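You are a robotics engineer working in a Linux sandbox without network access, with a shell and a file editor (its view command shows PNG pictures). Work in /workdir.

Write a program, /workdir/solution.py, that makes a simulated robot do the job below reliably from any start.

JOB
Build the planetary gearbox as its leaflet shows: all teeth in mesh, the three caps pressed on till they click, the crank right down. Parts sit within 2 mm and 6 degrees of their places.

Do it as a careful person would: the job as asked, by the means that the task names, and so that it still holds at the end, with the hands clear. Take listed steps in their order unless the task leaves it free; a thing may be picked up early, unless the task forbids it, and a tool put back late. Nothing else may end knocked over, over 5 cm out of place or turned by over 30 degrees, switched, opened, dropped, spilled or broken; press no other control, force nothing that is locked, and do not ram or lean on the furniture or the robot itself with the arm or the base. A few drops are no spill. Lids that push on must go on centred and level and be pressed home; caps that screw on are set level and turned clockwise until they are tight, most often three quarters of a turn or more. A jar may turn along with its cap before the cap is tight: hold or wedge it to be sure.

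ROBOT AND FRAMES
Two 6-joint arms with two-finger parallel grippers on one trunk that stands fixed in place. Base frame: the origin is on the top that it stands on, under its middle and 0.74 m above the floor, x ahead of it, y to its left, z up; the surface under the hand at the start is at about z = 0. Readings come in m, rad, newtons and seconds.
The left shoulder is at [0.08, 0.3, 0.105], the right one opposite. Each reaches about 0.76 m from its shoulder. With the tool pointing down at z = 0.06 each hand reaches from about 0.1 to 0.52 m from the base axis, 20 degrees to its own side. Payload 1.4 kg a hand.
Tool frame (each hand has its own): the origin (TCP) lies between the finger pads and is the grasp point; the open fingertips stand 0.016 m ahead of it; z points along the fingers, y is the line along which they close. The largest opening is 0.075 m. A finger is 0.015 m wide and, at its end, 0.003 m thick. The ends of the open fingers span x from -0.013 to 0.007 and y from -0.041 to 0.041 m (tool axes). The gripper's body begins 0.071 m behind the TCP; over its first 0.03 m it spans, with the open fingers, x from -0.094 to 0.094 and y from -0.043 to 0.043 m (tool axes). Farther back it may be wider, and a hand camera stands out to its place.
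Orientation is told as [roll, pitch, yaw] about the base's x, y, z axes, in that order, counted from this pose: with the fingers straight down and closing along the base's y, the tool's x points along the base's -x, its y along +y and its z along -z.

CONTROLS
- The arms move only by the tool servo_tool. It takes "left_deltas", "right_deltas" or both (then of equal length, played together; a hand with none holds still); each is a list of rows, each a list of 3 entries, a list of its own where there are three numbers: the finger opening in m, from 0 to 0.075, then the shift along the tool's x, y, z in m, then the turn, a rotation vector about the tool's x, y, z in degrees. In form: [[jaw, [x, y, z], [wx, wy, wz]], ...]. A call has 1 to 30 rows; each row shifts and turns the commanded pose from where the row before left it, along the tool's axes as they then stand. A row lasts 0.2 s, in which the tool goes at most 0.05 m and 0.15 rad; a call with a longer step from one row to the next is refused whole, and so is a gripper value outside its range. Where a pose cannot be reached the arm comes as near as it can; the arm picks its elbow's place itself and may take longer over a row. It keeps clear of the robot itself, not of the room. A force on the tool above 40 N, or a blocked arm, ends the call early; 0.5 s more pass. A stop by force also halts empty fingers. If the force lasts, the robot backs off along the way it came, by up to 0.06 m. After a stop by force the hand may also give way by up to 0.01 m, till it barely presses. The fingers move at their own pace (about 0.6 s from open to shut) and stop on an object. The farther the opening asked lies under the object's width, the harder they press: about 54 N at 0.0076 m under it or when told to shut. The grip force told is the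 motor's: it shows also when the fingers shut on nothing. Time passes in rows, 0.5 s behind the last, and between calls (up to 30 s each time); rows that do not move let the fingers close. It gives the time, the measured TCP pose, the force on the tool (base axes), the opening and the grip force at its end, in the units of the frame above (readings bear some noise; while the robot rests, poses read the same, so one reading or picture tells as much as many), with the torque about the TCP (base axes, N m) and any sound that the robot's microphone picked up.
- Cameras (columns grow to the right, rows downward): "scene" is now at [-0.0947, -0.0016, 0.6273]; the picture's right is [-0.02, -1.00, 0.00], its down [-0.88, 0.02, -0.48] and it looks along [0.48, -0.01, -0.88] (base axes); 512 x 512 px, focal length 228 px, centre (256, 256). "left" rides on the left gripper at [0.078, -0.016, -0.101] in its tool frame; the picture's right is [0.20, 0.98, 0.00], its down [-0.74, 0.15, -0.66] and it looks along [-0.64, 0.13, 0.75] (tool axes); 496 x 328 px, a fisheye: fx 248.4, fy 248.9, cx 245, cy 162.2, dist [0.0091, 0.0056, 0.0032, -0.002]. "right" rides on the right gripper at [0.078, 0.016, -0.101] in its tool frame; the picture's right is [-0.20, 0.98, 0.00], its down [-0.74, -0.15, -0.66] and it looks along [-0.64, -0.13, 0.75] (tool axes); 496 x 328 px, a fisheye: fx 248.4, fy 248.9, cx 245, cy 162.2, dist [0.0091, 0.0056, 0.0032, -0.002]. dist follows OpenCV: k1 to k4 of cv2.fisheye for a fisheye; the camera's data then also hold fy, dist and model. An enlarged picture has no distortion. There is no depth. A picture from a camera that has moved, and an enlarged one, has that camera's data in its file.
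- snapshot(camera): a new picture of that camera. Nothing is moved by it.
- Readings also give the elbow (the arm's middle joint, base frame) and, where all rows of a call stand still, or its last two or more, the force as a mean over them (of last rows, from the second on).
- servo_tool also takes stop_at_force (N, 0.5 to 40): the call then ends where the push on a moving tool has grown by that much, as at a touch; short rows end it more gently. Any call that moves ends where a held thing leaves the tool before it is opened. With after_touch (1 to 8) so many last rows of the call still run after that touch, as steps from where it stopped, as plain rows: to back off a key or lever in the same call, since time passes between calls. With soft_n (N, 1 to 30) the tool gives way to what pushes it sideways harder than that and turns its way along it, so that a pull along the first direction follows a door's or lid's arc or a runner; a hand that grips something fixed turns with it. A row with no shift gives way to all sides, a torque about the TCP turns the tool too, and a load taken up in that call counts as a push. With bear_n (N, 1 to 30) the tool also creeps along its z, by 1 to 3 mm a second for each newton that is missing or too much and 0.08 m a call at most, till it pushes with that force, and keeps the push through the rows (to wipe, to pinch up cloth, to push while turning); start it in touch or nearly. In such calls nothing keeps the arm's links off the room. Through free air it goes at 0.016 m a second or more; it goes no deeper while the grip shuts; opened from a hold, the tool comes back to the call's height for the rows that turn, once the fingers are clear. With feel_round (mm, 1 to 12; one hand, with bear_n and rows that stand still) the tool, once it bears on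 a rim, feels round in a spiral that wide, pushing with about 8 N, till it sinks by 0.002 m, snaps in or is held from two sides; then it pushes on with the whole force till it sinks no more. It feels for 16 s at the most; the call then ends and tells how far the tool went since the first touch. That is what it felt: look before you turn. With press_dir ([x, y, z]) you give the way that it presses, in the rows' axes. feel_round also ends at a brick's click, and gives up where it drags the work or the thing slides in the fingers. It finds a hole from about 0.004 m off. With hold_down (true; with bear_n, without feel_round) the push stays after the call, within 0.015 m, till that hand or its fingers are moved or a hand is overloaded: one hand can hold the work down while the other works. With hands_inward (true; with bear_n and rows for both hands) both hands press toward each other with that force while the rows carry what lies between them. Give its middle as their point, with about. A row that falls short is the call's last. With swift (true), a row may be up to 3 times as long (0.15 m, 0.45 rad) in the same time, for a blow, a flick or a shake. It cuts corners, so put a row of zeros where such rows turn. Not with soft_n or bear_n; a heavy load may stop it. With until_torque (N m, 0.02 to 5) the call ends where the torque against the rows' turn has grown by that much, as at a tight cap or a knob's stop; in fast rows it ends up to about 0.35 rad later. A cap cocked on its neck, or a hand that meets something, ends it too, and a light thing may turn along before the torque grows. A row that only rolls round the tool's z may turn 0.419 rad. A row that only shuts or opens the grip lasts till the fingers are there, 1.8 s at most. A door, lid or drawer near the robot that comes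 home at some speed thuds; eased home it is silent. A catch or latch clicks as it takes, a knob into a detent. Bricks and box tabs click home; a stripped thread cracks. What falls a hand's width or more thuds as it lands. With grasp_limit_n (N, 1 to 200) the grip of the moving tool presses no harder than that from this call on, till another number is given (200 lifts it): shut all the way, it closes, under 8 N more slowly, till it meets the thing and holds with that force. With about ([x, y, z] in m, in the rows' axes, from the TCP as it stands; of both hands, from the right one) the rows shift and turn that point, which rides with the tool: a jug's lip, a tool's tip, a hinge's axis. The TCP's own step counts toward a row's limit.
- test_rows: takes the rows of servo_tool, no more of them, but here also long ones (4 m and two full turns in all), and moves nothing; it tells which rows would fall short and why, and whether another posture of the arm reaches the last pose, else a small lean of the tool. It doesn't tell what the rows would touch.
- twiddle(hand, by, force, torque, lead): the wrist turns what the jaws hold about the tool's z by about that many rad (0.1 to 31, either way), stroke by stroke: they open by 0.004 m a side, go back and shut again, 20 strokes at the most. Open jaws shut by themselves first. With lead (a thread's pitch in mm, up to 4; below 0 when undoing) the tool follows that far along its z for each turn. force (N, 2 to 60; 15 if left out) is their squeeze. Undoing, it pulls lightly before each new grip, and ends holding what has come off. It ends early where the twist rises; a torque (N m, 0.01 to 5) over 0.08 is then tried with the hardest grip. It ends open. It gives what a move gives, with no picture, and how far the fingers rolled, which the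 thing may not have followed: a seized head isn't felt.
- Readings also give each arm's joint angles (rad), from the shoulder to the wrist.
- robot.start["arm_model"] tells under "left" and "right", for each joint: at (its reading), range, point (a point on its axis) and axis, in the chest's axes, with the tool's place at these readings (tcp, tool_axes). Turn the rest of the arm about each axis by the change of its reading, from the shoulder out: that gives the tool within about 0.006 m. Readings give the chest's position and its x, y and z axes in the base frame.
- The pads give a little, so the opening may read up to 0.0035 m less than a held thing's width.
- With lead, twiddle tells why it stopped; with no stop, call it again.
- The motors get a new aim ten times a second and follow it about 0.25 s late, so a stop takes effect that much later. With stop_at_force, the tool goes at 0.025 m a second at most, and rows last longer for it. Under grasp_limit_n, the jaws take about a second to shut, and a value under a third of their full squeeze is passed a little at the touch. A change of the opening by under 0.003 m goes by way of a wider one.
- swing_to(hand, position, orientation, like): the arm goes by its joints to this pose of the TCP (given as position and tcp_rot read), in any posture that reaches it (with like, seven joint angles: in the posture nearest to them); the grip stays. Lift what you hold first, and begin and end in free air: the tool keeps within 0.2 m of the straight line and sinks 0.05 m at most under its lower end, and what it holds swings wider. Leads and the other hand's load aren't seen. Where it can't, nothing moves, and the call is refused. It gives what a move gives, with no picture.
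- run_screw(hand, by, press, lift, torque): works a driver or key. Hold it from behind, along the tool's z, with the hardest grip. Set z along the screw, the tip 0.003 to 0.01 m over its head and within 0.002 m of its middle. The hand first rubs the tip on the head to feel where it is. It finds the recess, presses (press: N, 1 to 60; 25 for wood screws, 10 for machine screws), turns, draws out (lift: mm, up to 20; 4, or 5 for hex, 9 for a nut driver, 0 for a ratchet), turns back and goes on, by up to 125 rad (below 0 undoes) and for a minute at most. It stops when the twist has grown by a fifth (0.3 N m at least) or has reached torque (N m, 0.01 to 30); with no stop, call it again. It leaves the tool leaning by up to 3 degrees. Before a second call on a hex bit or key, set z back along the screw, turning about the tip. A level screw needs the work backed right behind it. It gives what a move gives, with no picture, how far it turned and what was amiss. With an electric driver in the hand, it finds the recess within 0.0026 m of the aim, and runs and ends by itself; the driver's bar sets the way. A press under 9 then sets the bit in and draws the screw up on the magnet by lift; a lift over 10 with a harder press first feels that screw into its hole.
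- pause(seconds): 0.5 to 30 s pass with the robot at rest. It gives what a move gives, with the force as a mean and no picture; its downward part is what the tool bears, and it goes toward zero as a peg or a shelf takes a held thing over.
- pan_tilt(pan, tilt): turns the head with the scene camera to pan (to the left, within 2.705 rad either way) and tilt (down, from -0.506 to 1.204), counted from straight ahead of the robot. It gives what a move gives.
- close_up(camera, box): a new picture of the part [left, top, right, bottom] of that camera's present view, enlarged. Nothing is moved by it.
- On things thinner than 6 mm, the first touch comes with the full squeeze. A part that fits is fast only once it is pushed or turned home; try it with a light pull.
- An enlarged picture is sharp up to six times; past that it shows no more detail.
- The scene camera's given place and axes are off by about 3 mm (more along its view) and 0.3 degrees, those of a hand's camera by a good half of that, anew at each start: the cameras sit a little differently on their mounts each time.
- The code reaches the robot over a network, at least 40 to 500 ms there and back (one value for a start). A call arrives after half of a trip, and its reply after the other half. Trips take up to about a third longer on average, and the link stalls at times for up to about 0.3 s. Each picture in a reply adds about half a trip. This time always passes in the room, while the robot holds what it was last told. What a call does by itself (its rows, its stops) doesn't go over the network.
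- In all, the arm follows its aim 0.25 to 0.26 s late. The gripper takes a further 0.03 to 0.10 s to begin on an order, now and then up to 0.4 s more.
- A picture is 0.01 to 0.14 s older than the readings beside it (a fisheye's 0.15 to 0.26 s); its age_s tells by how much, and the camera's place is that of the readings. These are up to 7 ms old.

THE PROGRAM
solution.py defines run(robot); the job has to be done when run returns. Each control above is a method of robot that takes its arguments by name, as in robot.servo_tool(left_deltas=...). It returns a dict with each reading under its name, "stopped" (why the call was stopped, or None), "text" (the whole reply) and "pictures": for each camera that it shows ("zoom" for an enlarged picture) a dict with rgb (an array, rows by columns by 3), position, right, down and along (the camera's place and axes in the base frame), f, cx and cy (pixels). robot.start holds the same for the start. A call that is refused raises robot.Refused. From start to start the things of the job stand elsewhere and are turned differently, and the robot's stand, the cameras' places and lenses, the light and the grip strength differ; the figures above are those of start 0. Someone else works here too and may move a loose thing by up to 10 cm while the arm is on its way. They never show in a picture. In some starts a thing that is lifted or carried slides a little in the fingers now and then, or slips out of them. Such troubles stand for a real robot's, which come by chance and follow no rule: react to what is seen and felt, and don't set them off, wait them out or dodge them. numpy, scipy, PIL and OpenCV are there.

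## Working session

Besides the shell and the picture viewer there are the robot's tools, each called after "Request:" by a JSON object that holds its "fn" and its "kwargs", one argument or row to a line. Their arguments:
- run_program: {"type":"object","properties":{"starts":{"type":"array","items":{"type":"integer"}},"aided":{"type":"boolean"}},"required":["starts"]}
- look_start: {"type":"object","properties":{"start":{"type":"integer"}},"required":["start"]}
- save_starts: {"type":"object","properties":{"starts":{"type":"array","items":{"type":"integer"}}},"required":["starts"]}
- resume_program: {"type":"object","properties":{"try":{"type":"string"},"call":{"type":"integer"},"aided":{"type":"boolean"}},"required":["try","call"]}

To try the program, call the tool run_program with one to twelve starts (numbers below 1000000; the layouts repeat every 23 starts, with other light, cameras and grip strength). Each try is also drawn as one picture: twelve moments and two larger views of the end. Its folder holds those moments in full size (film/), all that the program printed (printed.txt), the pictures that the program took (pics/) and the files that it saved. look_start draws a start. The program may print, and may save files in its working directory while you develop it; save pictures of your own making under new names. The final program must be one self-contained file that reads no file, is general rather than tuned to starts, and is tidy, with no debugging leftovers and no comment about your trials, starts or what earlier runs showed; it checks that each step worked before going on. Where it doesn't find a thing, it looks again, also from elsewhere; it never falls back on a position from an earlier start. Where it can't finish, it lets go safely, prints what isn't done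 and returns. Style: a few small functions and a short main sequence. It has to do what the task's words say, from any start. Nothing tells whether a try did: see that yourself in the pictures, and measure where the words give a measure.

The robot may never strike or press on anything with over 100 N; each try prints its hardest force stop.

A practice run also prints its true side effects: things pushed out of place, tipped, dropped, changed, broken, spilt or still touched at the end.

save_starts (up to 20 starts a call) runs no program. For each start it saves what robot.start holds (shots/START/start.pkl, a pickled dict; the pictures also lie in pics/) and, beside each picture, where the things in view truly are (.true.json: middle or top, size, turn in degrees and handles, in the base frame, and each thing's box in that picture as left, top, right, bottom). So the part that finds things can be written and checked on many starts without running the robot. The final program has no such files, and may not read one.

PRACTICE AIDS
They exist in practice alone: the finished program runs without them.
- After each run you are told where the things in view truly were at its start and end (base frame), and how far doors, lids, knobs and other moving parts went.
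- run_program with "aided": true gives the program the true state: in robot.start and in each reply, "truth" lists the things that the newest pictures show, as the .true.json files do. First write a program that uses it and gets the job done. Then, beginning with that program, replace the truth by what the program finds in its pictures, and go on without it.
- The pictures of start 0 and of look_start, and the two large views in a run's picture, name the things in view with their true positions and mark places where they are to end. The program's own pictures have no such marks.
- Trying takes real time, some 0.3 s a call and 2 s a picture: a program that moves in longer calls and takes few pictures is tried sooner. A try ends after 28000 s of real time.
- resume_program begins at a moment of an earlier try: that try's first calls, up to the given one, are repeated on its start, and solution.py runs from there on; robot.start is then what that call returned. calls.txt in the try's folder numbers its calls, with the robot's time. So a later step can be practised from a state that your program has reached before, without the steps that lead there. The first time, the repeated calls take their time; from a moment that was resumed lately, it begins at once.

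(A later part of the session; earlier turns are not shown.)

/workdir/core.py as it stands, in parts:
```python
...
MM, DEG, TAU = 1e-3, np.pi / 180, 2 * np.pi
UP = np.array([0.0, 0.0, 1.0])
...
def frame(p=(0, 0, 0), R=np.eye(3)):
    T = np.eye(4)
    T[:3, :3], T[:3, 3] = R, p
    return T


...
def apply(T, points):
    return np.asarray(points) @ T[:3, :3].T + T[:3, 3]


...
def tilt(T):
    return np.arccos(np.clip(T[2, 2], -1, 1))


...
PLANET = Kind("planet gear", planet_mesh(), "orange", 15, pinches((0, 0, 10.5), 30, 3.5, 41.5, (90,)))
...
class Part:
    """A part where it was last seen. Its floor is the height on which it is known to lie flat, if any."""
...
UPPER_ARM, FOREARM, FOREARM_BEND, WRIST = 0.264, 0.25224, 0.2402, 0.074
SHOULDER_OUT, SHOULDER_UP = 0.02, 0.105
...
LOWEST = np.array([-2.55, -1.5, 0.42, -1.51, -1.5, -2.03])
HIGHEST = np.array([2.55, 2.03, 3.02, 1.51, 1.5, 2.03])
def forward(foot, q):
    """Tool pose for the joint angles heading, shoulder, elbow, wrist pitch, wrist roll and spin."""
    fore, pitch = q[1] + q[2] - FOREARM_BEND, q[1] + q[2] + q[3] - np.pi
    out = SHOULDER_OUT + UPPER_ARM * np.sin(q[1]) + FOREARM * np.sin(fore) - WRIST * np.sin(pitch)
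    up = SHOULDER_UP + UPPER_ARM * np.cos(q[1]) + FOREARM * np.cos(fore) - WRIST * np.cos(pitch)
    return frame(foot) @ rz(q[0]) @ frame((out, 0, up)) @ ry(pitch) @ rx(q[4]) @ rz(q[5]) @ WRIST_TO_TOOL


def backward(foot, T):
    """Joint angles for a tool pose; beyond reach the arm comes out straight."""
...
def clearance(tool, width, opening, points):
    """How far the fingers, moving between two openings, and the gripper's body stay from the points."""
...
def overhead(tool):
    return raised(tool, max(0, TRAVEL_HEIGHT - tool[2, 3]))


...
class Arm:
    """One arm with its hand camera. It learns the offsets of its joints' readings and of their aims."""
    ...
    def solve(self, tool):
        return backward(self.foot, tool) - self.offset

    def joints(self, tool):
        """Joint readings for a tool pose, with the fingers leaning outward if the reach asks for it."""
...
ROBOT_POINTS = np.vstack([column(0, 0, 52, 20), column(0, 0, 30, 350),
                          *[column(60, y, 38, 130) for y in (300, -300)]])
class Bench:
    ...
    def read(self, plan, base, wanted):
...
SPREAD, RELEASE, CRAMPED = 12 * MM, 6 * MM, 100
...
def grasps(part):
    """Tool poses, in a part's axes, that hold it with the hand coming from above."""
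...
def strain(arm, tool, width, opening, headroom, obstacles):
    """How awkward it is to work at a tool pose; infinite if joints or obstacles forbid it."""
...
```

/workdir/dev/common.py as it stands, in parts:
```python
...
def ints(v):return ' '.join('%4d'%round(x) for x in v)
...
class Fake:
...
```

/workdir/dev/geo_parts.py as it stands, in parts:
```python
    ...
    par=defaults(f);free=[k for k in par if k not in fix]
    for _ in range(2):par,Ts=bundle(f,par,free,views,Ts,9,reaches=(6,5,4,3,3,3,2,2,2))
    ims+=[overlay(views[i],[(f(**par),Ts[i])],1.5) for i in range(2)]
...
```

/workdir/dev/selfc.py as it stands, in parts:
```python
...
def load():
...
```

View /workdir/tmp/a.png

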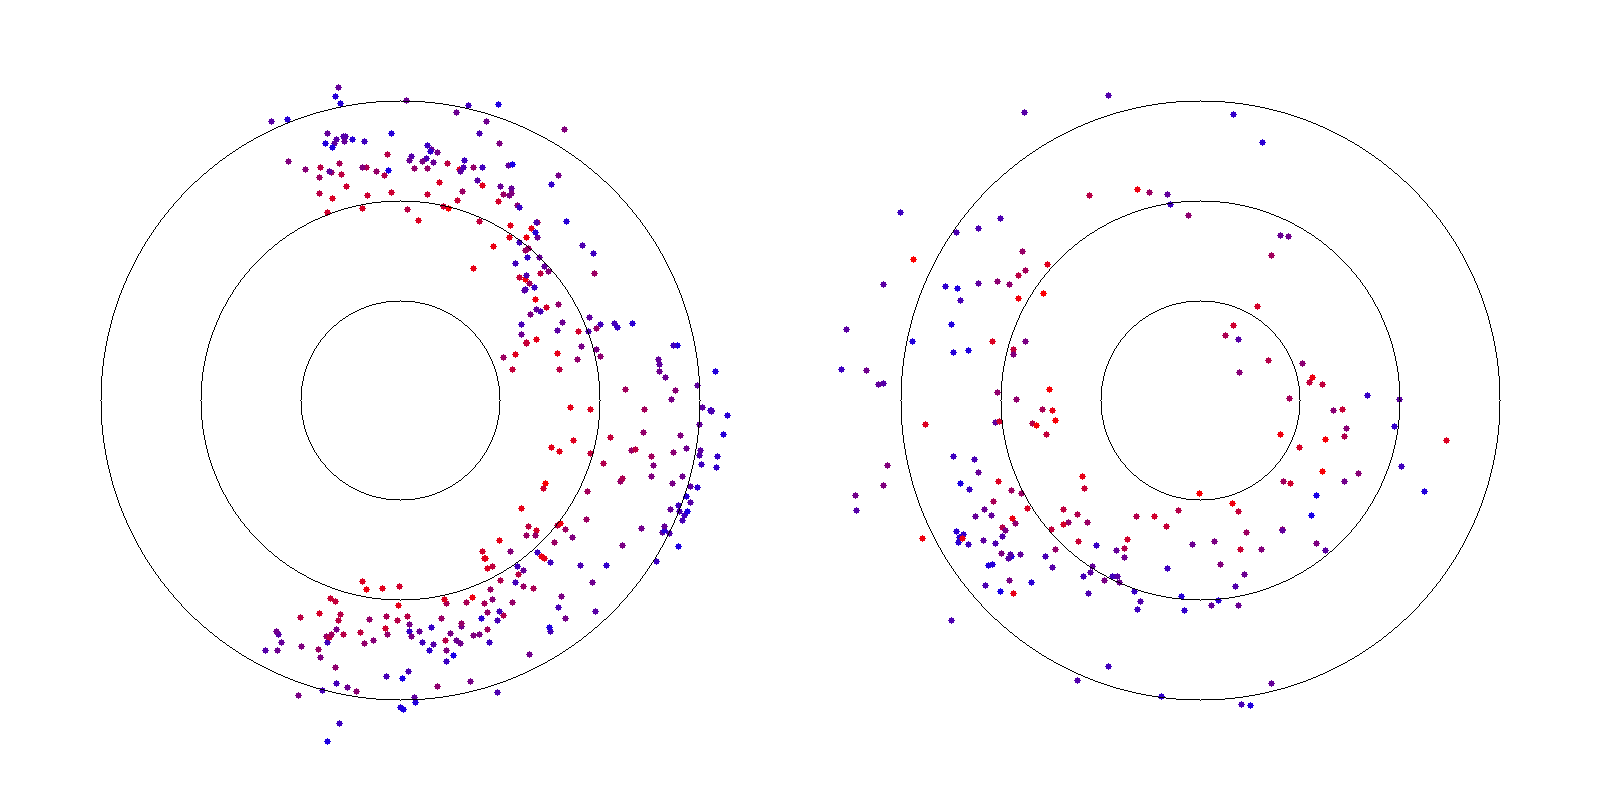

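```bash
cd /workdir && cat > dev/selfc2.py <<'EOF'
from selfc import *
from scipy.optimize import least_squares
B,F,_=load();foot=np.array([.06,-.3,0])
rng=np.random.default_rng(int(sys.argv[2]));K=int(sys.argv[1])
F=[F[i] for i in rng.choice(len(F),5000,replace=False)]
def prep(Ts):
    Ts=np.array(Ts);q=np.array([backward(foot,T) for T in Ts]);out=np.c_[np.cos(q[:,0]),np.sin(q[:,0]),0*q[:,0]]
    sh=foot+SHOULDER_OUT*out+SHOULDER_UP*UP;el=sh+UPPER_ARM*(np.sin(q[:,1:2])*out+np.cos(q[:,1:2])*UP)
    f=q[:,1:2]+q[:,2:3]-FOREARM_BEND;wr=el+FOREARM*(np.sin(f)*out+np.cos(f)*UP)
    return Ts,out,sh,el,wr
free=prep([b[1] for b in B]+[f[1] for f in F]);hit=prep([b[2] for b in B])
def dists(x,D):
    Ts,out,sh,el,wr=D;x=x*MM;S=x[:4*K].reshape(K,4);p=x[4*K:]
    C=np.einsum('nij,kj->nki',Ts[:,:3,:3],S[:,:3])+Ts[:,None,:3,3]
    mast=np.hypot(C[...,0]-p[0]-p[1]*10*C[...,2],C[...,1])-S[:,3]-p[2]
    shoulder=norm(C-(foot+p[3]*out+p[4]*UP)[:,None],axis=2)-S[:,3]-0.05
    w=np.hypot(wr[:,0]-p[0]-p[1]*10*wr[:,2],wr[:,1])-p[5]
    return np.c_[mast,shoulder,w]/MM
def res(x,t):
    sm=lambda d:-t*np.log(np.exp(-d.clip(-60,200)/t).sum(1))
    return np.r_[np.minimum(sm(dists(x,free)),0),np.maximum(sm(dists(x,hit)),0)]
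best=None
for trial in range(4):
    S0=np.array([[78,16,-115,30],[0,45,-85,25],[0,-45,-85,25],[-44,0,-130,40],[-70,0,-85,30],[0,0,-20,20],[-44,45,-85,25],[-44,-45,-85,25]])[:K]+rng.normal(0,8,(K,4))
    x=np.r_[S0.ravel(),0,0,40,20,100,80]
    for t in (5,2,.5):x=least_squares(res,x,args=(t,),loss='soft_l1',f_scale=5,max_nfev=30).x
    c=np.abs(res(x,.5)).sum()
    if best is None or c<best[0]:best=(c,x)
c,x=best;print(round(c),'\n',x[:4*K].reshape(K,4).round(),x[4*K:].round(1))
dh=dists(x,hit);df=dists(x,free).min(1)
print('which',np.bincount(dh.argmin(1)));print('hit pct',np.percentile(dh.min(1),[50,80,90,95,98,99,100]),'free',np.percentile(df[:len(B)],[0,1,5,20,50]))
for i in np.argsort(-dh.min(1))[:60:4]:
    T=hit[0][i];print(round(dh[i].min()),dh[i].argmin(),ints(T[:3,3]*1e3),backward(foot,T),B[i][0])
EOF
cd dev && (python selfc2.py 6 0 > ../tmp/o1.txt & python selfc2.py 8 1 > ../tmp/o2.txt; wait; cat ../tmp/o1.txt ../tmp/o2.txt)
```

```text
7941 
 [[ 85.  20. -84.  30.]
 [  3.  58. -47.  27.]
 [  8. -66. -51.  17.]
 [-60.  32. -78.  61.]
 [-59. -33. -68.  56.]
 [-20.   1.  -7.  61.]] [ 40.8 -42.5   7.9   3.4  85.5 110.9]
which [ 43  52   3 155  47  95 260 187 180  80  70 191  36]
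hit pct [-3.6   5.3  13.12 20.32 28.75 33.68 58.24] free [-36.9  -15.2   -8.81  -2.77   3.77]
58 6  190 -488   27 [-0.84 -0.71  2.85  0.24 -0.    0.7 ] 0.075
42 11   82 -173   31 [ 1.31  0.19  2.22  1.26 -0.11 -0.71] 0.075
39 7  135 -189   46 [1.07 0.05 2.22 1.28 0.11 0.79] 0.02
36 6  139 -495   19 [-1.26 -0.49  2.66  0.51  0.25  0.66] 0.075
33 4   91 -121   28 [ 1.76 -0.47  2.61  0.75 -0.19  0.91] 0.075
32 12   88 -162   71 [ 1.66 -0.13  2.24  1.27 -0.11  0.52] 0.075
30 8   38 -129   25 [ 1.49 -0.46  2.58  0.84 -0.03 -1.13] 0.075
29 8   56 -170   79 [ 1.32 -0.52  2.39  1.17  0.12 -0.38] 0.075
28 9   97 -161   48 [ 1.63 -0.16  2.34  1.28 -0.01  1.53] 0.055
26 9  102 -107   26 [ 1.62 -0.98  2.92  0.5  -0.07  1.17] 0.075
26 8   35 -148   52 [ 1.36 -0.31  2.41  1.15  0.08 -1.29] 0.02
25 7   96 -151   47 [ 1.68 -0.28  2.41  1.05 -0.13  0.74] 0.075
24 8  137 -380   24 [-1.1   0.01  2.39  1.13  0.07 -0.46] 0.075
23 9  189 -188   16 [ 1.36 -0.42  2.72  0.72 -0.43  1.04] 0.075
23 10  159 -438   16 [-1.59 -1.03  2.98  0.61  0.44 -0.89] 0.055
7650 
 [[  84.   20.  -84.   28.]
 [   3.   58.  -49.   25.]
 [   5.  -64.  -52.   18.]
 [ -12.   10. -191.   59.]
 [ -78.   45. -104.   42.]
 [ -17.    0.   -6.   56.]
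 [ -59.   33.  -61.   52.]
 [ -68.  -46.  -58.   40.]] [ 40.9 -42.4   9.6   5.8  87.4 111.3]
which [ 43  51   6   2  52  81 112  45 254 199 196  18  14 177  55  56  38]
hit pct [-3.58  5.18 12.98 19.72 29.11 34.87 52.46] free [-36.93 -14.83  -8.49  -2.72   3.78]
52 13   92 -444   48 [-1.55  0.14  2.16  1.3  -0.   -0.75] 0.075
43 13   82 -173   31 [ 1.31  0.19  2.22  1.26 -0.11 -0.71] 0.075
39 9  163 -154   17 [ 1.62 -0.15  2.59  0.83 -0.47  1.14] 0.075
36 9  169 -160   18 [ 1.49 -0.33  2.65  0.78 -0.37  1.17] 0.055
34 10   19 -128   24 [ 1.59 -0.57  2.65  0.81 -0.03 -1.4 ] 0.02
33 10  130 -419   21 [-1.42  0.14  2.3   1.24  0.05 -1.28] 0.075
30 9  189 -188   16 [ 1.36 -0.42  2.72  0.72 -0.43  1.04] 0.075
29 10   56 -170   79 [ 1.32 -0.52  2.39  1.17  0.12 -0.38] 0.075
28 9   82 -152   41 [ 1.51 -0.15  2.32  1.23  0.19  1.47] 0.075
26 8  111 -156   32 [ 1.55 -0.25  2.45  0.98 -0.13  0.67] 0.075
25 9  101 -162   43 [ 1.35 -0.12  2.31  1.23  0.19  1.25] 0.02
24 9  124 -175   50 [ 1.17 -0.13  2.29  1.26  0.18  1.19] 0.02
24 8  153 -222  126 [ 0.11 -0.72  2.32  1.32  0.46  0.18] 0.055
23 13  117 -403   84 [-1.49 -0.34  2.33  1.28  0.31  0.07] 0.075
22 8  106 -416   48 [-0.81 -0.28  2.43  1.17 -0.48 -0.88] 0.075
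```

```bash
cd /workdir && python - <<'EOF'
s=open('dev/selfc2.py').read()
s=s.replace("    return np.c_[mast,shoulder,w]/MM","""    plate=norm((np.abs(C-foot-(p[6],0,0))-p[7:10]).clip(0),axis=2)-S[:,3]-p[10]
    mf=norm(C-(p[11],0,p[12]),axis=2)-S[:,3]-p[13]
    return np.c_[mast,shoulder,plate,mf,w]/MM""").replace("0,0,40,20,100,80]","0,0,20,20,100,80,0,10,70,20,20,0,0,50]").replace("range(4):","range(2):")
open('dev/selfc2.py','w').write(s)
EOF
cd dev && (OMP_NUM_THREADS=1 python selfc2.py 6 0 > ../tmp/o1.txt & OMP_NUM_THREADS=1 python selfc2.py 8 1 > ../tmp/o2.txt; wait; cat ../tmp/o1.txt ../tmp/o2.txt)
```

```text
3750 
 [[ 91.  20. -92.  26.]
 [ -2.  49. -55.  32.]
 [-15. -26. -39.  54.]
 [-67.  37. -67.  48.]
 [-77. -40. -72.  41.]
 [ -2.  35.  -1.  31.]] [ 37.7 -40.1   8.1  -2.3  99.1 103.8   2.4   5.6  77.   48.8  15.7 -10.2  30.9  42.2]
which [ 38  18  17 119  44  34 214 109 234  30   7  71  15  30 115  43   5 105   4  12   9  37   6  61  22]
hit pct [-2.97  1.82  5.34  8.22 15.45 18.49 32.25] free [-27.21 -11.36  -5.57  -1.03   3.81]
32 12  193 -189   64 [ 0.   -1.42  2.94  0.76  0.54 -0.76] 0.02
22 24   70 -115  122 [ 1.88 -0.17  2.05  1.46 -0.14  1.42] 0.02
22 2   26   55  124 [ 1.31  0.32  1.66  1.18  0.58 -1.24] 0.02
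19 17  104 -142   78 [ 1.76 -0.13  2.25  1.2  -0.34  0.44] 0.02
18 24  -38 -119  118 [ 2.04 -0.19  2.    1.43 -0.22 -1.75] 0.075
17 11   86 -216  117 [ 1.36 -0.58  2.26  1.43 -0.04  0.01] 0.055
16 6   58 -198  128 [ 1.4  -0.8   2.29  1.35  0.14  0.09] 0.02
15 6  252 -360   27 [-0.46 -0.53  2.65  0.54  0.17 -0.05] 0.055
14 14   90 -159   61 [ 0.99 -0.17  2.31  1.21  0.14 -0.72] 0.075
13 14   56 -170   79 [ 1.32 -0.52  2.39  1.17  0.12 -0.38] 0.075
12 1   18  -89  109 [ 1.84 -0.22  2.06  1.26 -0.35 -1.34] 0.02
12 8  193 -352   69 [-0.83 -1.08  2.68  0.96  0.24 -0.56] 0.075
12 14  117 -403   84 [-1.49 -0.34  2.33  1.28  0.31  0.07] 0.075
10 4  108  -57   40 [ 1.51 -0.25  2.4   0.81  0.06  1.79] 0.055
10 8  125 -226  121 [ 0.58 -0.52  2.23  1.48 -0.01 -0.65] 0.075
2816 
 [[  88.   20.  -94.   22.]
 [  -3.   47.  -54.   26.]
 [  -3.  -35.   -1.   23.]
 [ -68.   -2. -112.   52.]
 [ -67.  -43.  -59.   36.]
 [  -3.   36.    4.   22.]
 [ -69.   40.  -64.   39.]
 [  -2.  -55.  -62.   20.]] [ 39.6 -41.2  13.9   5.8 103.5 105.7  -0.1   8.9  79.2  42.5  22.3  -8.9  22.2  50.8]
which [ 45  20   9  20  37  34 112   2 214 130  68   3  36  52  33 140  12  30  95   0   9 103  40  14   0  11  12   0   6  59  26   0  27]
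hit pct [-3.    1.14  3.62  6.65 12.63 17.46 24.55] free [-27.36  -8.15  -4.26  -0.7    3.6 ]
25 8  166 -310   87 [-0.32 -0.3   2.29  1.34  0.19  0.16] 0.02
22 32   70 -115  122 [ 1.88 -0.17  2.05  1.46 -0.14  1.42] 0.02
20 21  104 -142   78 [ 1.76 -0.13  2.25  1.2  -0.34  0.44] 0.02
18 13   86 -216  117 [ 1.36 -0.58  2.26  1.43 -0.04  0.01] 0.055
17 32  -38 -119  118 [ 2.04 -0.19  2.    1.43 -0.22 -1.75] 0.075
15 9  144 -363  119 [-0.13 -0.73  2.33  1.36 -0.28  0.15] 0.055
14 8  135 -249   84 [ 0.47 -0.4   2.34  1.36  0.18  0.42] 0.02
13 8  117 -115   58 [ 1.74 -0.15  2.33  0.95 -0.57 -0.07] 0.075
11 8  147 -226   53 [ 0.69 -0.13  2.32  1.22  0.02  0.02] 0.02
10 8  132 -401  127 [-1.75 -0.94  2.42  1.27  0.61  0.16] 0.02
10 8  159 -246  127 [ 0.96 -0.83  2.33  1.31 -0.28  0.13] 0.02
9 26   52  -80   73 [ 1.9  -0.21  2.25  1.11 -0.12  1.62] 0.055
9 8  176 -191   85 [ 1.34 -0.26  2.33  1.16 -0.55  0.05] 0.075
8 8  128 -208   75 [ 0.82 -0.34  2.33  1.25  0.12  0.15] 0.075
8 17  169 -384   22 [ 0.39 -0.53  2.84  0.84 -0.67  0.5 ] 0.02
```

View /workdir/runs/021_start9/film.png

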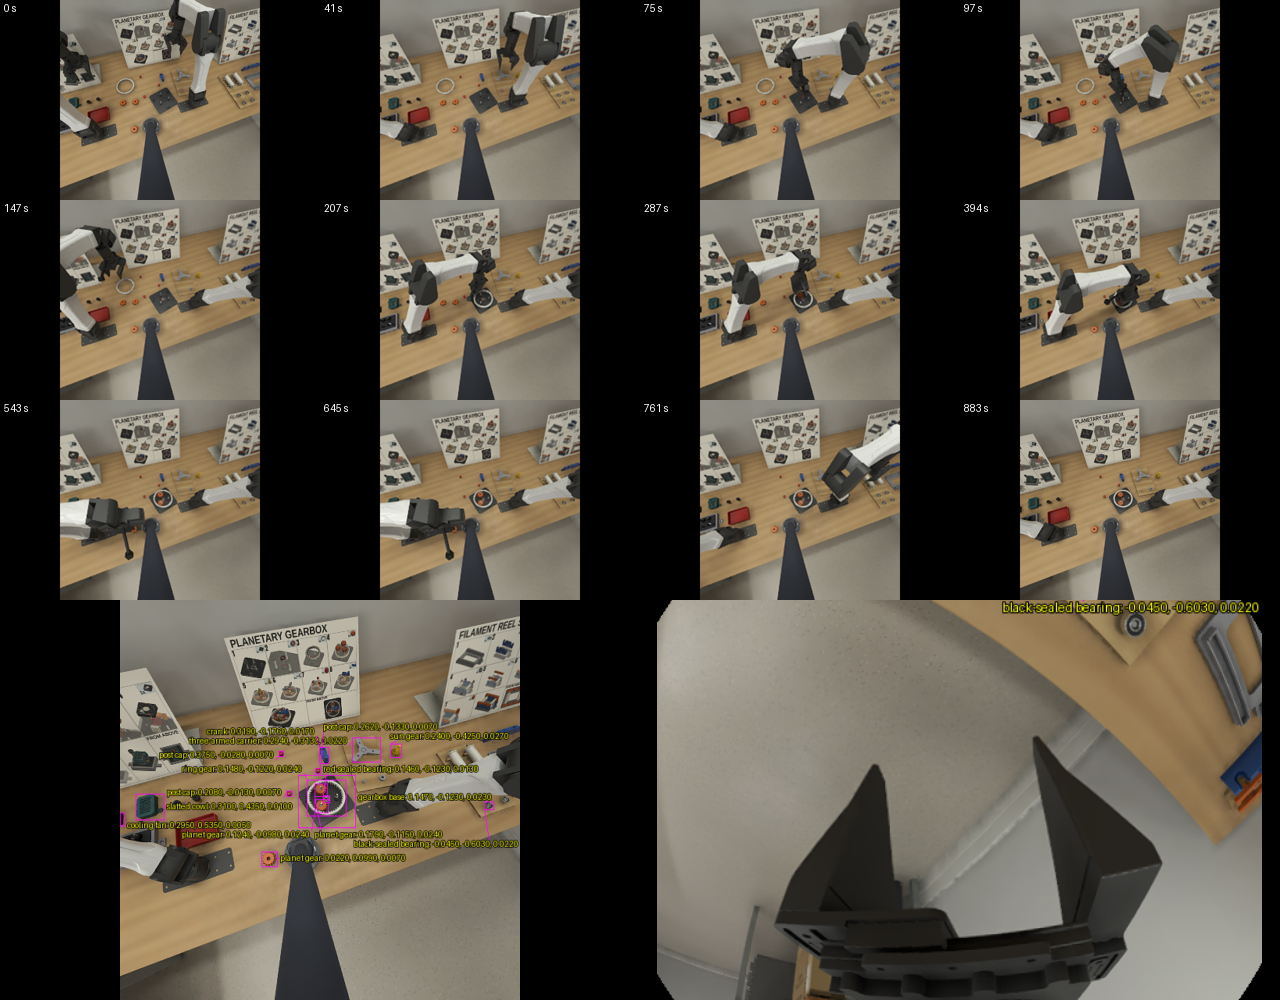

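```bash
cd /workdir && cat > dev/selfc3.py <<'EOF'
from selfc import *
from scipy.optimize import least_squares
B,F,_=load();foot=np.array([.06,-.3,0])
rng=np.random.default_rng(int(sys.argv[1]))
F=[F[i] for i in rng.choice(len(F),3000,replace=False)]
free=np.array([b[1] for b in B]+[f[1] for f in F]),np.array([b[0] for b in B+F]);hit=np.array([b[2] for b in B]),np.array([b[0] for b in B])
H0=np.array([[88,20,-94,22],[-60,0,-112,50],[-44,0,-215,50],[-3,0,2,20],[-20,5,-35,20],[-3,50,-58,23],[-68,41,-61,37]],float)
C0=np.array([[60,-300,60,60,-300,105,52],[60,-380,40,60,-220,40,30],[-9,0,22,0,0,22,50],[0,0,50,0,0,150,15],[0,0,150,-60,0,400,25]],float)
def dists(x,D):
    Ts,jaw=D;x=x*MM;H=x[:H0.size].reshape(-1,4);C=x[H0.size:].reshape(-1,7)
    H=np.vstack([H,H[3:]*(1,-1,1,1)]);P=np.tile(H[:,:3],(len(Ts),1,1));P[:,3:5,1]+=jaw[:,None]/2;P[:,7:9,1]-=jaw[:,None]/2
    P=np.einsum('nij,nkj->nki',Ts[:,:3,:3],P)+Ts[:,None,:3,3];out=[]
    for c in C:
        a,d=c[:3],c[3:6]-c[:3];t=((P-a)@d/(d@d+1e-9)).clip(0,1)
        out.append(norm(P-a-t[...,None]*d,axis=2)-H[:,3]-c[6])
    return np.hstack(out)/MM
x0=np.r_[H0.ravel(),C0.ravel()]
def res(x,t):
    sm=lambda d:-t*np.log(np.exp(-d.clip(-60,200)/t).sum(1))
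    return np.r_[np.minimum(sm(dists(x,free)),0),1.5*np.maximum(sm(dists(x,hit)),0),0.15*(x-x0)]
x=x0+rng.normal(0,3,len(x0))
for t in (3,1,.5):x=least_squares(res,x,args=(t,),loss='soft_l1',f_scale=5,max_nfev=25).x
print(np.abs(res(x,.5)).sum());print(x[:H0.size].reshape(-1,4).round());print(x[H0.size:].reshape(-1,7).round())
dh=dists(x,hit);df=dists(x,free).min(1)
print('which\n',np.bincount(dh.argmin(1),minlength=55).reshape(5,-1));print('hit pct',np.percentile(dh.min(1),[50,80,90,95,98,99,100]),'free',np.percentile(df[:len(B)],[0,1,5,20,50]))
for i in np.argsort(-dh.min(1))[:24:3]:
    T=hit[0][i];print(round(dh[i].min()),divmod(dh[i].argmin(),11),ints(T[:3,3]*1e3),backward(foot,T),B[i][0])
EOF
cd dev && (OMP_NUM_THREADS=1 python selfc3.py 0 > ../tmp/o1.txt & OMP_NUM_THREADS=1 python selfc3.py 1 > ../tmp/o2.txt; wait; cat ../tmp/o1.txt ../tmp/o2.txt | sed 's/np.int64//g')
```

```text
4083.4729100437403
[[  92.   20.  -95.   15.]
 [ -69.   17. -145.   28.]
 [ -54.   -8. -218.   42.]
 [   6.    9.   13.    8.]
 [ -32.  -13.  -32.   32.]
 [ -13.   33.  -43.   37.]
 [ -72.   41.  -69.   32.]]
[[  67. -300.   91.   55. -301.  119.   54.]
 [  64. -370.   42.   62. -227.   46.   35.]
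 [  -7.    1.   70.   11.    7.   29.   35.]
 [  27.  -25.   28.  -32.    4.  179.   14.]
 [ -21.   14.  139.  -75. -102.  378.    6.]]
which
 [[223   1   1  16   0 163  15  23   0 204   9]
 [ 16   0   0  52   7  96  28  48   1  69   5]
 [  7   0   0  28   2  30  37  12   1   2   8]
 [ 32   1   1  24   4  52  88   1   2   6  33]
 [  6   7  29   0   0   1   7   0   0   0   1]]
hit pct [-4.04  0.49  2.78  5.78 10.28 13.39 19.36] free [-28.9  -13.92  -6.93  -2.07   2.84]
19 ((0), (0))  134 -390  103 [-1.46 -0.25  2.26  1.42  0.49  0.38] 0.02
18 ((0), (7))  152 -306  118 [-0.45 -0.56  2.27  1.44  0.28  0.27] 0.02
16 ((2), (7))   26   55  124 [ 1.31  0.32  1.66  1.18  0.58 -1.24] 0.02
16 ((0), (0))  131 -226   87 [ 0.57 -0.3   2.29  1.36  0.19  0.17] 0.02
14 ((0), (9))  145 -170   96 [ 0.87 -1.11  2.6   1.02 -0.13 -1.18] 0.02
13 ((1), (5))  124 -175   50 [ 1.17 -0.13  2.29  1.26  0.18  1.19] 0.02
13 ((4), (2))   65 -152   90 [ 1.76 -0.03  2.1   1.37 -0.24 -0.18] 0.055
12 ((0), (5))   68 -154   94 [ 1.44 -1.07  2.57  1.05  0.29  1.03] 0.02
4113.510193581741
[[  91.   20.  -95.   18.]
 [ -61.   -1. -125.   47.]
 [ -56.   -3. -209.   44.]
 [   8.   11.   12.   10.]
 [ -21.    1.  -15.   18.]
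 [ -15.   30.  -42.   43.]
 [ -72.   41.  -68.   34.]]
[[  67. -300.   91.   54. -301.  120.   52.]
 [  62. -370.   43.   62. -226.   42.   32.]
 [  -6.    3.   19.   -3.   -0.   21.   50.]
 [   7.   -4.   83.  -23.   -0.  147.   16.]
 [ -34.    2.  173.  -85.  -98.  374.   11.]]
which
 [[225   3   1  16   0 172  14  23   0 209   9]
 [ 12   0   0  48   4  99  25  45   1  67   5]
 [  0   0   0  34   1  29  16   6   0   2   5]
 [ 31   3   1  13   2  60 104   7   0   8  36]
 [ 13   7  27   0   0   1  11   0   0   0   4]]
hit pct [-4.1   0.53  2.8   5.77  9.9  13.75 19.49] free [-25.69 -13.31  -7.25  -2.18   2.71]
19 ((1), (5))    7 -165   70 [ 1.9  -0.43  2.36  1.28  0.3   1.59] 0.02
17 ((3), (7))   26   55  124 [ 1.31  0.32  1.66  1.18  0.58 -1.24] 0.02
17 ((1), (3))  135 -189   46 [1.07 0.05 2.22 1.28 0.11 0.79] 0.02
16 ((0), (0))  131 -226   87 [ 0.57 -0.3   2.29  1.36  0.19  0.17] 0.02
14 ((0), (9))  145 -170   96 [ 0.87 -1.11  2.6   1.02 -0.13 -1.18] 0.02
14 ((0), (5))  -18 -203   38 [ 2.45 -0.51  2.54  1.06  0.06  0.9 ] 0.02
12 ((0), (5))   68 -154   94 [ 1.44 -1.07  2.57  1.05  0.29  1.03] 0.02
11 ((1), (5))   77 -151   73 [ 1.72 -0.48  2.39  1.17  0.01  1.16] 0.02
```

```bash
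cd /workdir && cat > dev/selfc4.py <<'EOF'
from selfc import *
from scipy.optimize import least_squares
B,F,_=load();foot=np.array([.06,-.3,0])
rng=np.random.default_rng(int(sys.argv[1]))
F=[F[i] for i in rng.choice(len(F),1500,replace=False)]
def prep(Ts,jaw):
    Ts=np.array(Ts);q=np.array([backward(foot,T) for T in Ts]);return inv(Ts),np.array(jaw),np.c_[np.cos(q[:,0]),np.sin(q[:,0]),0*q[:,0]],q
free=prep([b[1] for b in B]+[f[1] for f in F],[b[0] for b in B+F]);hit=prep([b[2] for b in B],[b[0] for b in B])
# low xyz, high xyz
H0=np.array([[75,5,-115,105,35,-80],[-60,-5,-71,7,5,-20],[-10,-3,-20,7,3,16],[-94,-55,-100,7,55,-60],[-80,-35,-250,-10,35,-100]],float)
C0=np.array([[60,-300,60,60,-300,115,50],[62,-372,42,62,-228,42,35],[0,0,0,0,0,22,55],[5,0,60,-30,0,200,25]],float)
def dists(x,D):
    Ti,jaw,o,q=D;x=x*MM;H=x[:H0.size].reshape(-1,6);C=x[H0.size:-3].reshape(-1,7);out=[]
    P=np.tile(np.vstack([np.linspace(c[:3],c[3:6],n) for c,n in zip(C,(2,6,1,8))]),(len(Ti),1,1));R=np.r_[np.repeat(C[:,6],(2,6,1,8)),x[-1]]
    P=np.concatenate([P,(foot+x[-3]*o+x[-2]*UP)[:,None]],1)
    P=P@Ti[:,:3,:3].transpose(0,2,1)+Ti[:,None,:3,3]
    for k,h in enumerate(H):
        d=np.maximum(h[:3]-P,P-h[3:])
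        if k in(1,2):d[...,1]-=jaw[:,None]/2
        e=norm(d.clip(0),axis=2)-R
        out.append(np.minimum.reduceat(e,[0,2,8,9,17],axis=1))
    return np.hstack(out)/MM
x0=np.r_[H0.ravel(),C0.ravel(),20,105,45]
def res(x,t):
    sm=lambda d:-t*np.log(np.exp(-d.clip(-60,200)/t).sum(1))
    return np.r_[np.minimum(sm(dists(x,free)),0),1.5*np.maximum(sm(dists(x,hit)),0),0.1*(x-x0)]
x=x0+rng.normal(0,3,len(x0))
for t in (3,1,.5):x=least_squares(res,x,args=(t,),loss='soft_l1',f_scale=5,max_nfev=20).x
print(np.abs(res(x,.5)).sum());print(x[:H0.size].reshape(-1,6).round());print(x[H0.size:-3].reshape(-1,7).round(),x[-3:])
dh=dists(x,hit);df=dists(x,free).min(1)
print('which\n',np.bincount(dh.argmin(1),minlength=25).reshape(5,-1));print('hit pct',np.percentile(dh.min(1),[50,80,90,95,98,99,100]),'free',np.percentile(df[:len(B)],[0,1,5,20,50]))
for i in np.argsort(-dh.min(1))[:24:3]:
    T=inv(hit[0][i]);print(round(dh[i].min()),divmod(dh[i].argmin(),5),ints(T[:3,3]*1e3),backward(foot,T),B[i][0])
EOF
cd dev && (OMP_NUM_THREADS=1 python selfc4.py 0 > ../tmp/o1.txt & OMP_NUM_THREADS=1 python selfc4.py 1 > ../tmp/o2.txt; wait; cat ../tmp/o1.txt ../tmp/o2.txt | sed 's/np.int64//g'); grep -A30 "^4 planet" ../runs/021_start9/dev.txt | cut -c1-200 | head -20; grep "take left" ../runs/021_start9/dev.txt
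```

```text
3034.3786308996596
[[  79.   12. -124.   90.   25.  -90.]
 [ -61. -110.   42.   93.   90.  -40.]
 [ -33.  -53.   59.   28.   49.  -13.]
 [ -79.  -55.  -75.    4.   54.  -46.]
 [-101.  -33. -200.  -47.   39.  -95.]]
[[  73. -283.  100.   67. -299.  141.   45.]
 [  66. -368.   41.   66. -220.   39.   44.]
 [  21.   -7.   29.    0.   -0.   22.   44.]
 [   3.    3.   68.  -66.   -0.  196.   41.]] [ 26.42 111.13  45.47]
which
 [[ 79   8   0  52 125]
 [ 49  87   5  16  38]
 [ 15 114  23  30   2]
 [ 26 112  32 207 323]
 [  2   1   0  49   4]]
hit pct [-3.04  0.63  2.2   3.51  5.23  6.39 18.61] free [-27.29 -11.46  -5.18  -1.82   1.3 ]
19 ((4), (3))  -60 -148  129 [ 2.1  -0.22  2.    1.29  0.05 -0.41] 0.055
11 ((0), (0))  143 -205   71 [ 0.27 -0.02  2.29  1.32  0.53  0.4 ] 0.075
9 ((2), (1))   81 -207   78 [ 1.31 -0.43  2.37  1.3  -0.05 -0.27] 0.055
8 ((3), (3))   10  -99   55 [ 1.97 -0.2   2.28  1.13  0.07  1.78] 0.055
7 ((4), (3))   65 -152   90 [ 1.76 -0.03  2.1   1.37 -0.24 -0.18] 0.055
6 ((2), (1))  147 -226   53 [ 0.69 -0.13  2.32  1.22  0.02  0.02] 0.02
6 ((1), (2))   43  -90   29 [ 1.36 -0.02  2.28  0.88  0.24 -0.48] 0.02
6 ((1), (0))  156 -306   76 [-0.49 -0.08  2.3   1.38  0.28  0.14] 0.02
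3226.7839338008757
[[  77.   13. -123.   91.   22.  -88.]
 [ -37.  -12.  -47.    2.    8.  -17.]
 [ -57.  -65.   63.   73.   77.   -9.]
 [ -80.  -56.  -76.    3.   56.  -46.]
 [-102.  -37. -160.  -48.   40.  -97.]]
[[  65. -291.   75.   66. -298.  144.   43.]
 [  66. -380.   35.   62. -214.   37.   41.]
 [  24.   -9.   27.   -0.   -0.   22.   42.]
 [   6.   -0.   63.  -68.   -1.  203.   39.]] [ 19.66 108.71  51.82]
which
 [[ 53   6   0  49 160]
 [  0  68  14  25  46]
 [ 55 120  24  35  23]
 [ 11  78  23 195 354]
 [  2   1   0  52   5]]
hit pct [-3.46  0.47  2.33  4.39  6.36  8.45 27.66] free [-28.86 -12.59  -5.5   -1.89   1.67]
28 ((3), (3))   70 -115  122 [ 1.88 -0.17  2.05  1.46 -0.14  1.42] 0.02
12 ((4), (3))  137 -133   95 [ 1.72  0.02  2.16  1.3  -0.54  0.44] 0.02
10 ((0), (0))  143 -205   71 [ 0.27 -0.02  2.29  1.32  0.53  0.4 ] 0.075
9 ((2), (1))   81 -207   78 [ 1.31 -0.43  2.37  1.3  -0.05 -0.27] 0.055
9 ((1), (3))   82  -10   64 [ 1.38  0.38  1.66  1.25  0.08 -0.45] 0.075
8 ((0), (0))  176 -191   85 [ 1.34 -0.26  2.33  1.16 -0.55  0.05] 0.075
8 ((3), (3))   46  -58   75 [ 1.36  0.21  1.88  1.3   0.18 -0.9 ] 0.02
7 ((3), (4))  163 -304   77 [-0.56 -0.14  2.32  1.46  0.07 -1.14] 0.02
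4 planet gear call 381 t403 cpu48
   find #102 planet gear ['37.3 91.8 2.3 t1 s0.80']
TROUBLE no way to take the planet gear #102 call 649 detour_move<best_move<go_to
4 planet gear call 649 t426 cpu51
  survey call 675 ['base 144 -125 t0', 'plan 19 97 t0', 'carr 280 -316 t0', 'cap 208 -14 t0', 'cap 376 -29 t0', 'cap 262 -135 t0', 'cran 315 -178 t0']
   find #103 planet gear ['35.2 95.6 1.4 t0 s0.77']
TROUBLE no way to take the planet gear #103 call 893 detour_move<best_move<go_to
4 planet gear call 893 t522 cpu64
  survey call 919 ['base 144 -125 t0', 'plan 19 97 t0', 'carr 282 -318 t1', 'cap 208 -14 t0', 'cap 262 -135 t0', 'cap 376 -29 t0', 'cran 315 -178 t0']
   find #104 planet gear ['36.1 95.3 1.6 t0 s0.78']
TROUBLE no way to take the planet gear #104 call 1139 detour_move<best_move<go_to
4 planet gear call 1139 t618 cpu79
  survey call 1153 ['base 144 -125 t0', 'plan 19 97 t0', 'carr 281 -317 t1', 'cap 208 -14 t0', 'cap 376 -29 t0', 'cap 262 -135 t0', 'cran 315 -178 t0']
   find #105 planet gear ['35.8 95.9 1.7 t0 s0.78']
TROUBLE no way to take the planet gear #105 call 1375 detour_move<best_move<go_to
4 planet gear call 1375 t706 cpu91
  survey call 1389 ['base 144 -125 t0', 'plan 19 97 t0', 'carr 281 -317 t1', 'cap 208 -14 t0', 'cap 376 -29 t0', 'cap 262 -135 t0', 'cran 315 -178 t0']
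   find #106 planet gear ['35.6 96.1 1.7 t0 s0.79']
TROUBLE no way to take the planet gear #106 call 1613 detour_move<best_move<go_to
4 planet gear call 1613 t792 cpu101
  take left 337.0 95.7 0.7 tilt 0 lean 0 off -0.3 -1.8 2.0 -3.7 0.8 0.2 bias -0.3 2.2 -3.6 2.8 0.3 0.9
  take left 207.3 50.3 -0.2 tilt 0 lean 0 off -0.6 0.7 -0.9 -3.0 1.5 -0.3 bias 0.2 -3.7 4.5 -2.0 -0.2 -0.3
  take left 227.4 129.4 -0.1 tilt 1 lean 0 off -0.6 1.0 -1.1 -3.0 1.5 -0.3 bias 0.1 -1.4 -6.6 6.8 0.0 1.2
```

```bash
cd /workdir && cat > dev/selfc5.py <<'EOF'
from selfc import *
H=np.array([[79,12,-124,90,25,-90],[-61,-110,42,93,90,-40],[-33,-53,59,28,49,-13],[-79,-55,-75,4,54,-46],[-101,-33,-200,-47,39,-95]])*MM
C=np.array([[73,-283,100,67,-299,141,45],[66,-368,41,66,-220,39,44],[21,-7,29,0,0,22,44],[3,3,68,-66,0,196,41]])*MM
P0=np.vstack([np.linspace(c[:3],c[3:6],n) for c,n in zip(C,(2,6,1,8))]);R=np.r_[np.repeat(C[:,6],(2,6,1,8)),.0455]
foot=np.array([.06,-.3,0]);M=np.diag([1,-1,1,1.])
def room(T,jaw):
    q=backward(foot,T);P=apply(inv(T),np.vstack([P0,foot+.0264*np.r_[np.cos(q[0]),np.sin(q[0]),0]+.111*UP]));o=[]
    for k,h in enumerate(H):
        d=np.maximum(h[:3]-P,P-h[3:])
        if k in(1,2):d[...,1]-=jaw/2
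        o.append(norm(d.clip(0),axis=1)-R)
    return np.min(o),np.unravel_index(np.argmin(o),(5,len(R)))
arm=Arm(Fake(9),'left');arm.offset=np.array([-0.6,1,-1.1,-3,1.5,-.3])*DEG
part=Part(PLANET,frame((.036,.096,0.001)));out=[]
for g in grasps(part):
    tool=part.pose@g.pose;q=arm.solve(tool)
    if ((q<LOWEST)|(q>HIGHEST)).any():continue
    r,w=room(M@forward(arm.foot,q)@M,.054);r2,_=room(M@forward(arm.foot,arm.joints(overhead(tool)))@M,.054)
    out.append((r*1e3,r2*1e3,*w,180-tilt(tool)/DEG,*q,strain(arm,tool,g.width,g.width+SPREAD,.012,ROBOT_POINTS),*np.array(clearance(tool,g.width,.054,ROBOT_POINTS))*1e3))
print(np.array(sorted(out,reverse=True)[:14]))
EOF
cd dev && python selfc5.py
```

```text
[[ 18.73   9.2    3.    10.    30.    -1.78  -0.56   2.67   0.6    0.18   0.38    inf  23.36  -6.36]
 [ 13.74  11.79   3.     7.    40.    -1.87  -0.74   2.8    0.51   0.3    0.42    inf  41.25 -25.25]
 [ 12.58  10.51   3.    10.    30.    -1.83  -0.51   2.64   0.65   0.3    0.62 103.17  14.85   5.57]
 [ 12.35   1.34   3.     7.    30.    -1.87  -0.44   2.6    0.72   0.39   0.87 103.36  10.24   4.89]
 [ 10.37   0.24   2.     8.    40.    -1.29  -0.4    2.61   0.78  -0.7   -1.23   1.89  38.67  22.32]
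 [  9.85   5.98   1.     7.     0.    -1.89  -0.25   2.46   0.98  -0.03  -1.76   1.76  17.16  16.14]
 [  9.8    7.49   1.     6.     0.    -1.88  -0.29   2.49   0.99  -0.03  -1.98 103.16  17.12  10.47]
 [  9.17   8.68   1.     7.     0.    -1.9   -0.21   2.43   0.97  -0.03  -1.54   1.24  18.52  17.47]
 [  8.48   8.77   1.     7.     0.    -1.89  -0.17   2.4    0.97  -0.03  -1.34   1.39  15.55  14.4 ]
 [  8.38   6.47   1.     8.    10.    -2.04  -0.17   2.44   0.95   0.15  -1.39   1.12  18.48  17.47]
 [  8.22   0.47   1.     8.    10.    -1.75  -0.2    2.4    0.98  -0.2   -1.48   1.6   16.58  14.4 ]
 [  8.08  30.37   3.     9.    20.    -1.62  -0.33   2.5    0.77  -0.27  -0.74 104.01  10.95   0.95]
 [  7.83   7.85   1.     7.     0.    -1.88  -0.13   2.37   0.96  -0.03  -1.14   2.54   9.88   6.88]
 [  7.75   6.46   1.     8.    30.    -1.07   0.02   2.43   0.96  -0.51   1.14   3.04  19.75   6.88]]
```

```bash
cd /workdir && cat > dev/selfc6.py <<'EOF'
from selfc import *
from scipy.optimize import least_squares
B,F,_=load();foot=np.array([.06,-.3,0])
rng=np.random.default_rng(int(sys.argv[1]))
F=[F[i] for i in rng.choice(len(F),1500,replace=False)]
def prep(Ts,jaw):
    Ts=np.array(Ts);q=np.array([backward(foot,T) for T in Ts]);return inv(Ts),np.array(jaw),np.c_[np.cos(q[:,0]),np.sin(q[:,0]),0*q[:,0]],q
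free=prep([b[1] for b in B]+[f[1] for f in F],[b[0] for b in B+F]);hit=prep([b[2] for b in B],[b[0] for b in B])
# centre, half sizes, rounding
H0=np.array([[85,18,-107,5,6,17,0],[0,0,5,3,5,5,0],[-25,0,-35,20,10,10,0],[-38,0,-60,42,55,15,0],[-74,0,-150,27,36,55,0]],float)
if int(sys.argv[1])%2:H0[:,3:6]=(H0[:,3:6]-12).clip(1);H0[:,6]=[12,3,12,15,15]
p0=np.array([20,110,50, 60,43, 78,40,42, 22,50, 5,65,-66,200,40.])
def dists(x,D):
    Ti,jaw,o,q=D;x=x*MM;H=x[:H0.size].reshape(-1,7);p=x[H0.size:];out=[]
    S=np.vstack([[.06,-.3,p[3],p[4]],np.linspace([.06,-.3-p[5],p[6],p[7]],[.06,-.3+p[5],p[6],p[7]],7),[0,0,p[8],p[9]],np.linspace([p[10],0,p[11],p[14]],[p[12],0,p[13],p[14]],8)])
    P=np.concatenate([np.tile(S[:,:3],(len(Ti),1,1)),(foot+p[0]*o+p[1]*UP)[:,None]],1);R=np.r_[S[:,3],p[2]]
    P=P@Ti[:,:3,:3].transpose(0,2,1)+Ti[:,None,:3,3]
    for k,h in enumerate(H):
        d=abs(P-h[:3])-(h[3:6] if k in(1,2) else abs(h[3:6]))
        if k in(1,2):d[...,1]-=jaw[:,None]/2
        e=norm(d.clip(0),axis=2)-R-h[6]
        out.append(np.minimum.reduceat(e,[0,1,8,9,17],axis=1))
    return np.hstack(out)/MM
x0=np.r_[H0.ravel(),p0]
def res(x,t):
    sm=lambda d:-t*np.log(np.exp(-d.clip(-60,200)/t).sum(1))
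    H=x[:H0.size].reshape(-1,7)
    return np.r_[np.minimum(sm(dists(x,free)),0),1.5*np.maximum(sm(dists(x,hit)),0),0.1*(x-x0),10*H[:,3:6].clip(None,0).ravel(),10*H[1:,1]]
x=x0+rng.normal(0,1,len(x0))
for t in (3,1,.5):x=least_squares(res,x,args=(t,),loss='soft_l1',f_scale=5,max_nfev=20).x
print(np.abs(res(x,.5)).sum());print(x[:H0.size].reshape(-1,7).round());print(x[H0.size:].round())
dh=dists(x,hit);df=dists(x,free).min(1)
print('which\n',np.bincount(dh.argmin(1),minlength=25).reshape(5,-1));print('hit pct',np.percentile(dh.min(1),[50,80,90,95,98,99,100]),'free',np.percentile(df[:len(B)],[0,1,5,20,50]))
for i in np.argsort(-dh.min(1))[:12:3]:
    T=inv(hit[0][i]);print(round(dh[i].min()),divmod(dh[i].argmin(),5),ints(T[:3,3]*1e3),backward(foot,T),B[i][0])
EOF
cd dev && (OMP_NUM_THREADS=1 python selfc6.py 0 > ../tmp/o1.txt & OMP_NUM_THREADS=1 python selfc6.py 1 > ../tmp/o2.txt; wait; cat ../tmp/o1.txt ../tmp/o2.txt | sed 's/np.int64//g')
```

```text
4141.8223552252875
[[  87.   19. -103.    0.   -0.   21.    8.]
 [   1.    0.    8.    5.   17.    2.    1.]
 [ -27.   -0.  -32.   22.    5.   15.    1.]
 [ -38.    0.  -59.   42.   57.   14.    3.]
 [ -76.    0. -151.   33.   39.   53.   -2.]]
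[  5. 106.  60.  60.  47.  73.  35.  44.  26.  53.   7.  68. -63. 206.  31.]
which
 [[  0  11   0  43 230]
 [  0 164  44  44  76]
 [  0  11   0   6   0]
 [  1  93  31 198 385]
 [  0   1   0  57   4]]
hit pct [-4.53  0.32  2.84  6.31 11.56 14.61 34.78] free [-27.65 -12.9   -7.41  -2.35   2.4 ]
35 ((3), (3))   90 -100  109 [ 1.8  -0.15  2.09  1.26 -0.66 -0.87] 0.075
25 ((0), (4))  156 -306   76 [-0.49 -0.08  2.3   1.38  0.28  0.14] 0.02
20 ((3), (3))  -38 -119  118 [ 2.04 -0.19  2.    1.43 -0.22 -1.75] 0.075
17 ((1), (1))  144 -202   39 [ 1.21 -0.06  2.34  1.24 -0.03  1.11] 0.02
4216.768711759283
[[  87.   19. -102.    0.    0.   19.   10.]
 [   1.    0.    8.    1.   15.   -0.    7.]
 [ -25.    0.  -33.   10.    1.    3.   14.]
 [ -39.    0.  -59.   37.   51.    9.   13.]
 [ -77.    0. -149.   17.   28.   44.   17.]]
[  7. 107.  57.  60.  41.  72.  37.  42.  26.  51.   6.  66. -62. 201.  31.]
which
 [[  0  12   0  44 229]
 [  0 170  45  44  80]
 [  0   8   0   3   1]
 [  0 102  31 205 370]
 [  0   1   0  51   3]]
hit pct [-4.46  0.27  2.84  6.03 11.28 14.63 34.18] free [-28.23 -14.56  -8.29  -2.4    2.61]
34 ((3), (3))   90 -100  109 [ 1.8  -0.15  2.09  1.26 -0.66 -0.87] 0.075
24 ((4), (3))  104 -142   78 [ 1.76 -0.13  2.25  1.2  -0.34  0.44] 0.02
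20 ((1), (4))  152 -306  118 [-0.45 -0.56  2.27  1.44  0.28  0.27] 0.02
17 ((1), (1))  144 -202   39 [ 1.21 -0.06  2.34  1.24 -0.03  1.11] 0.02
```

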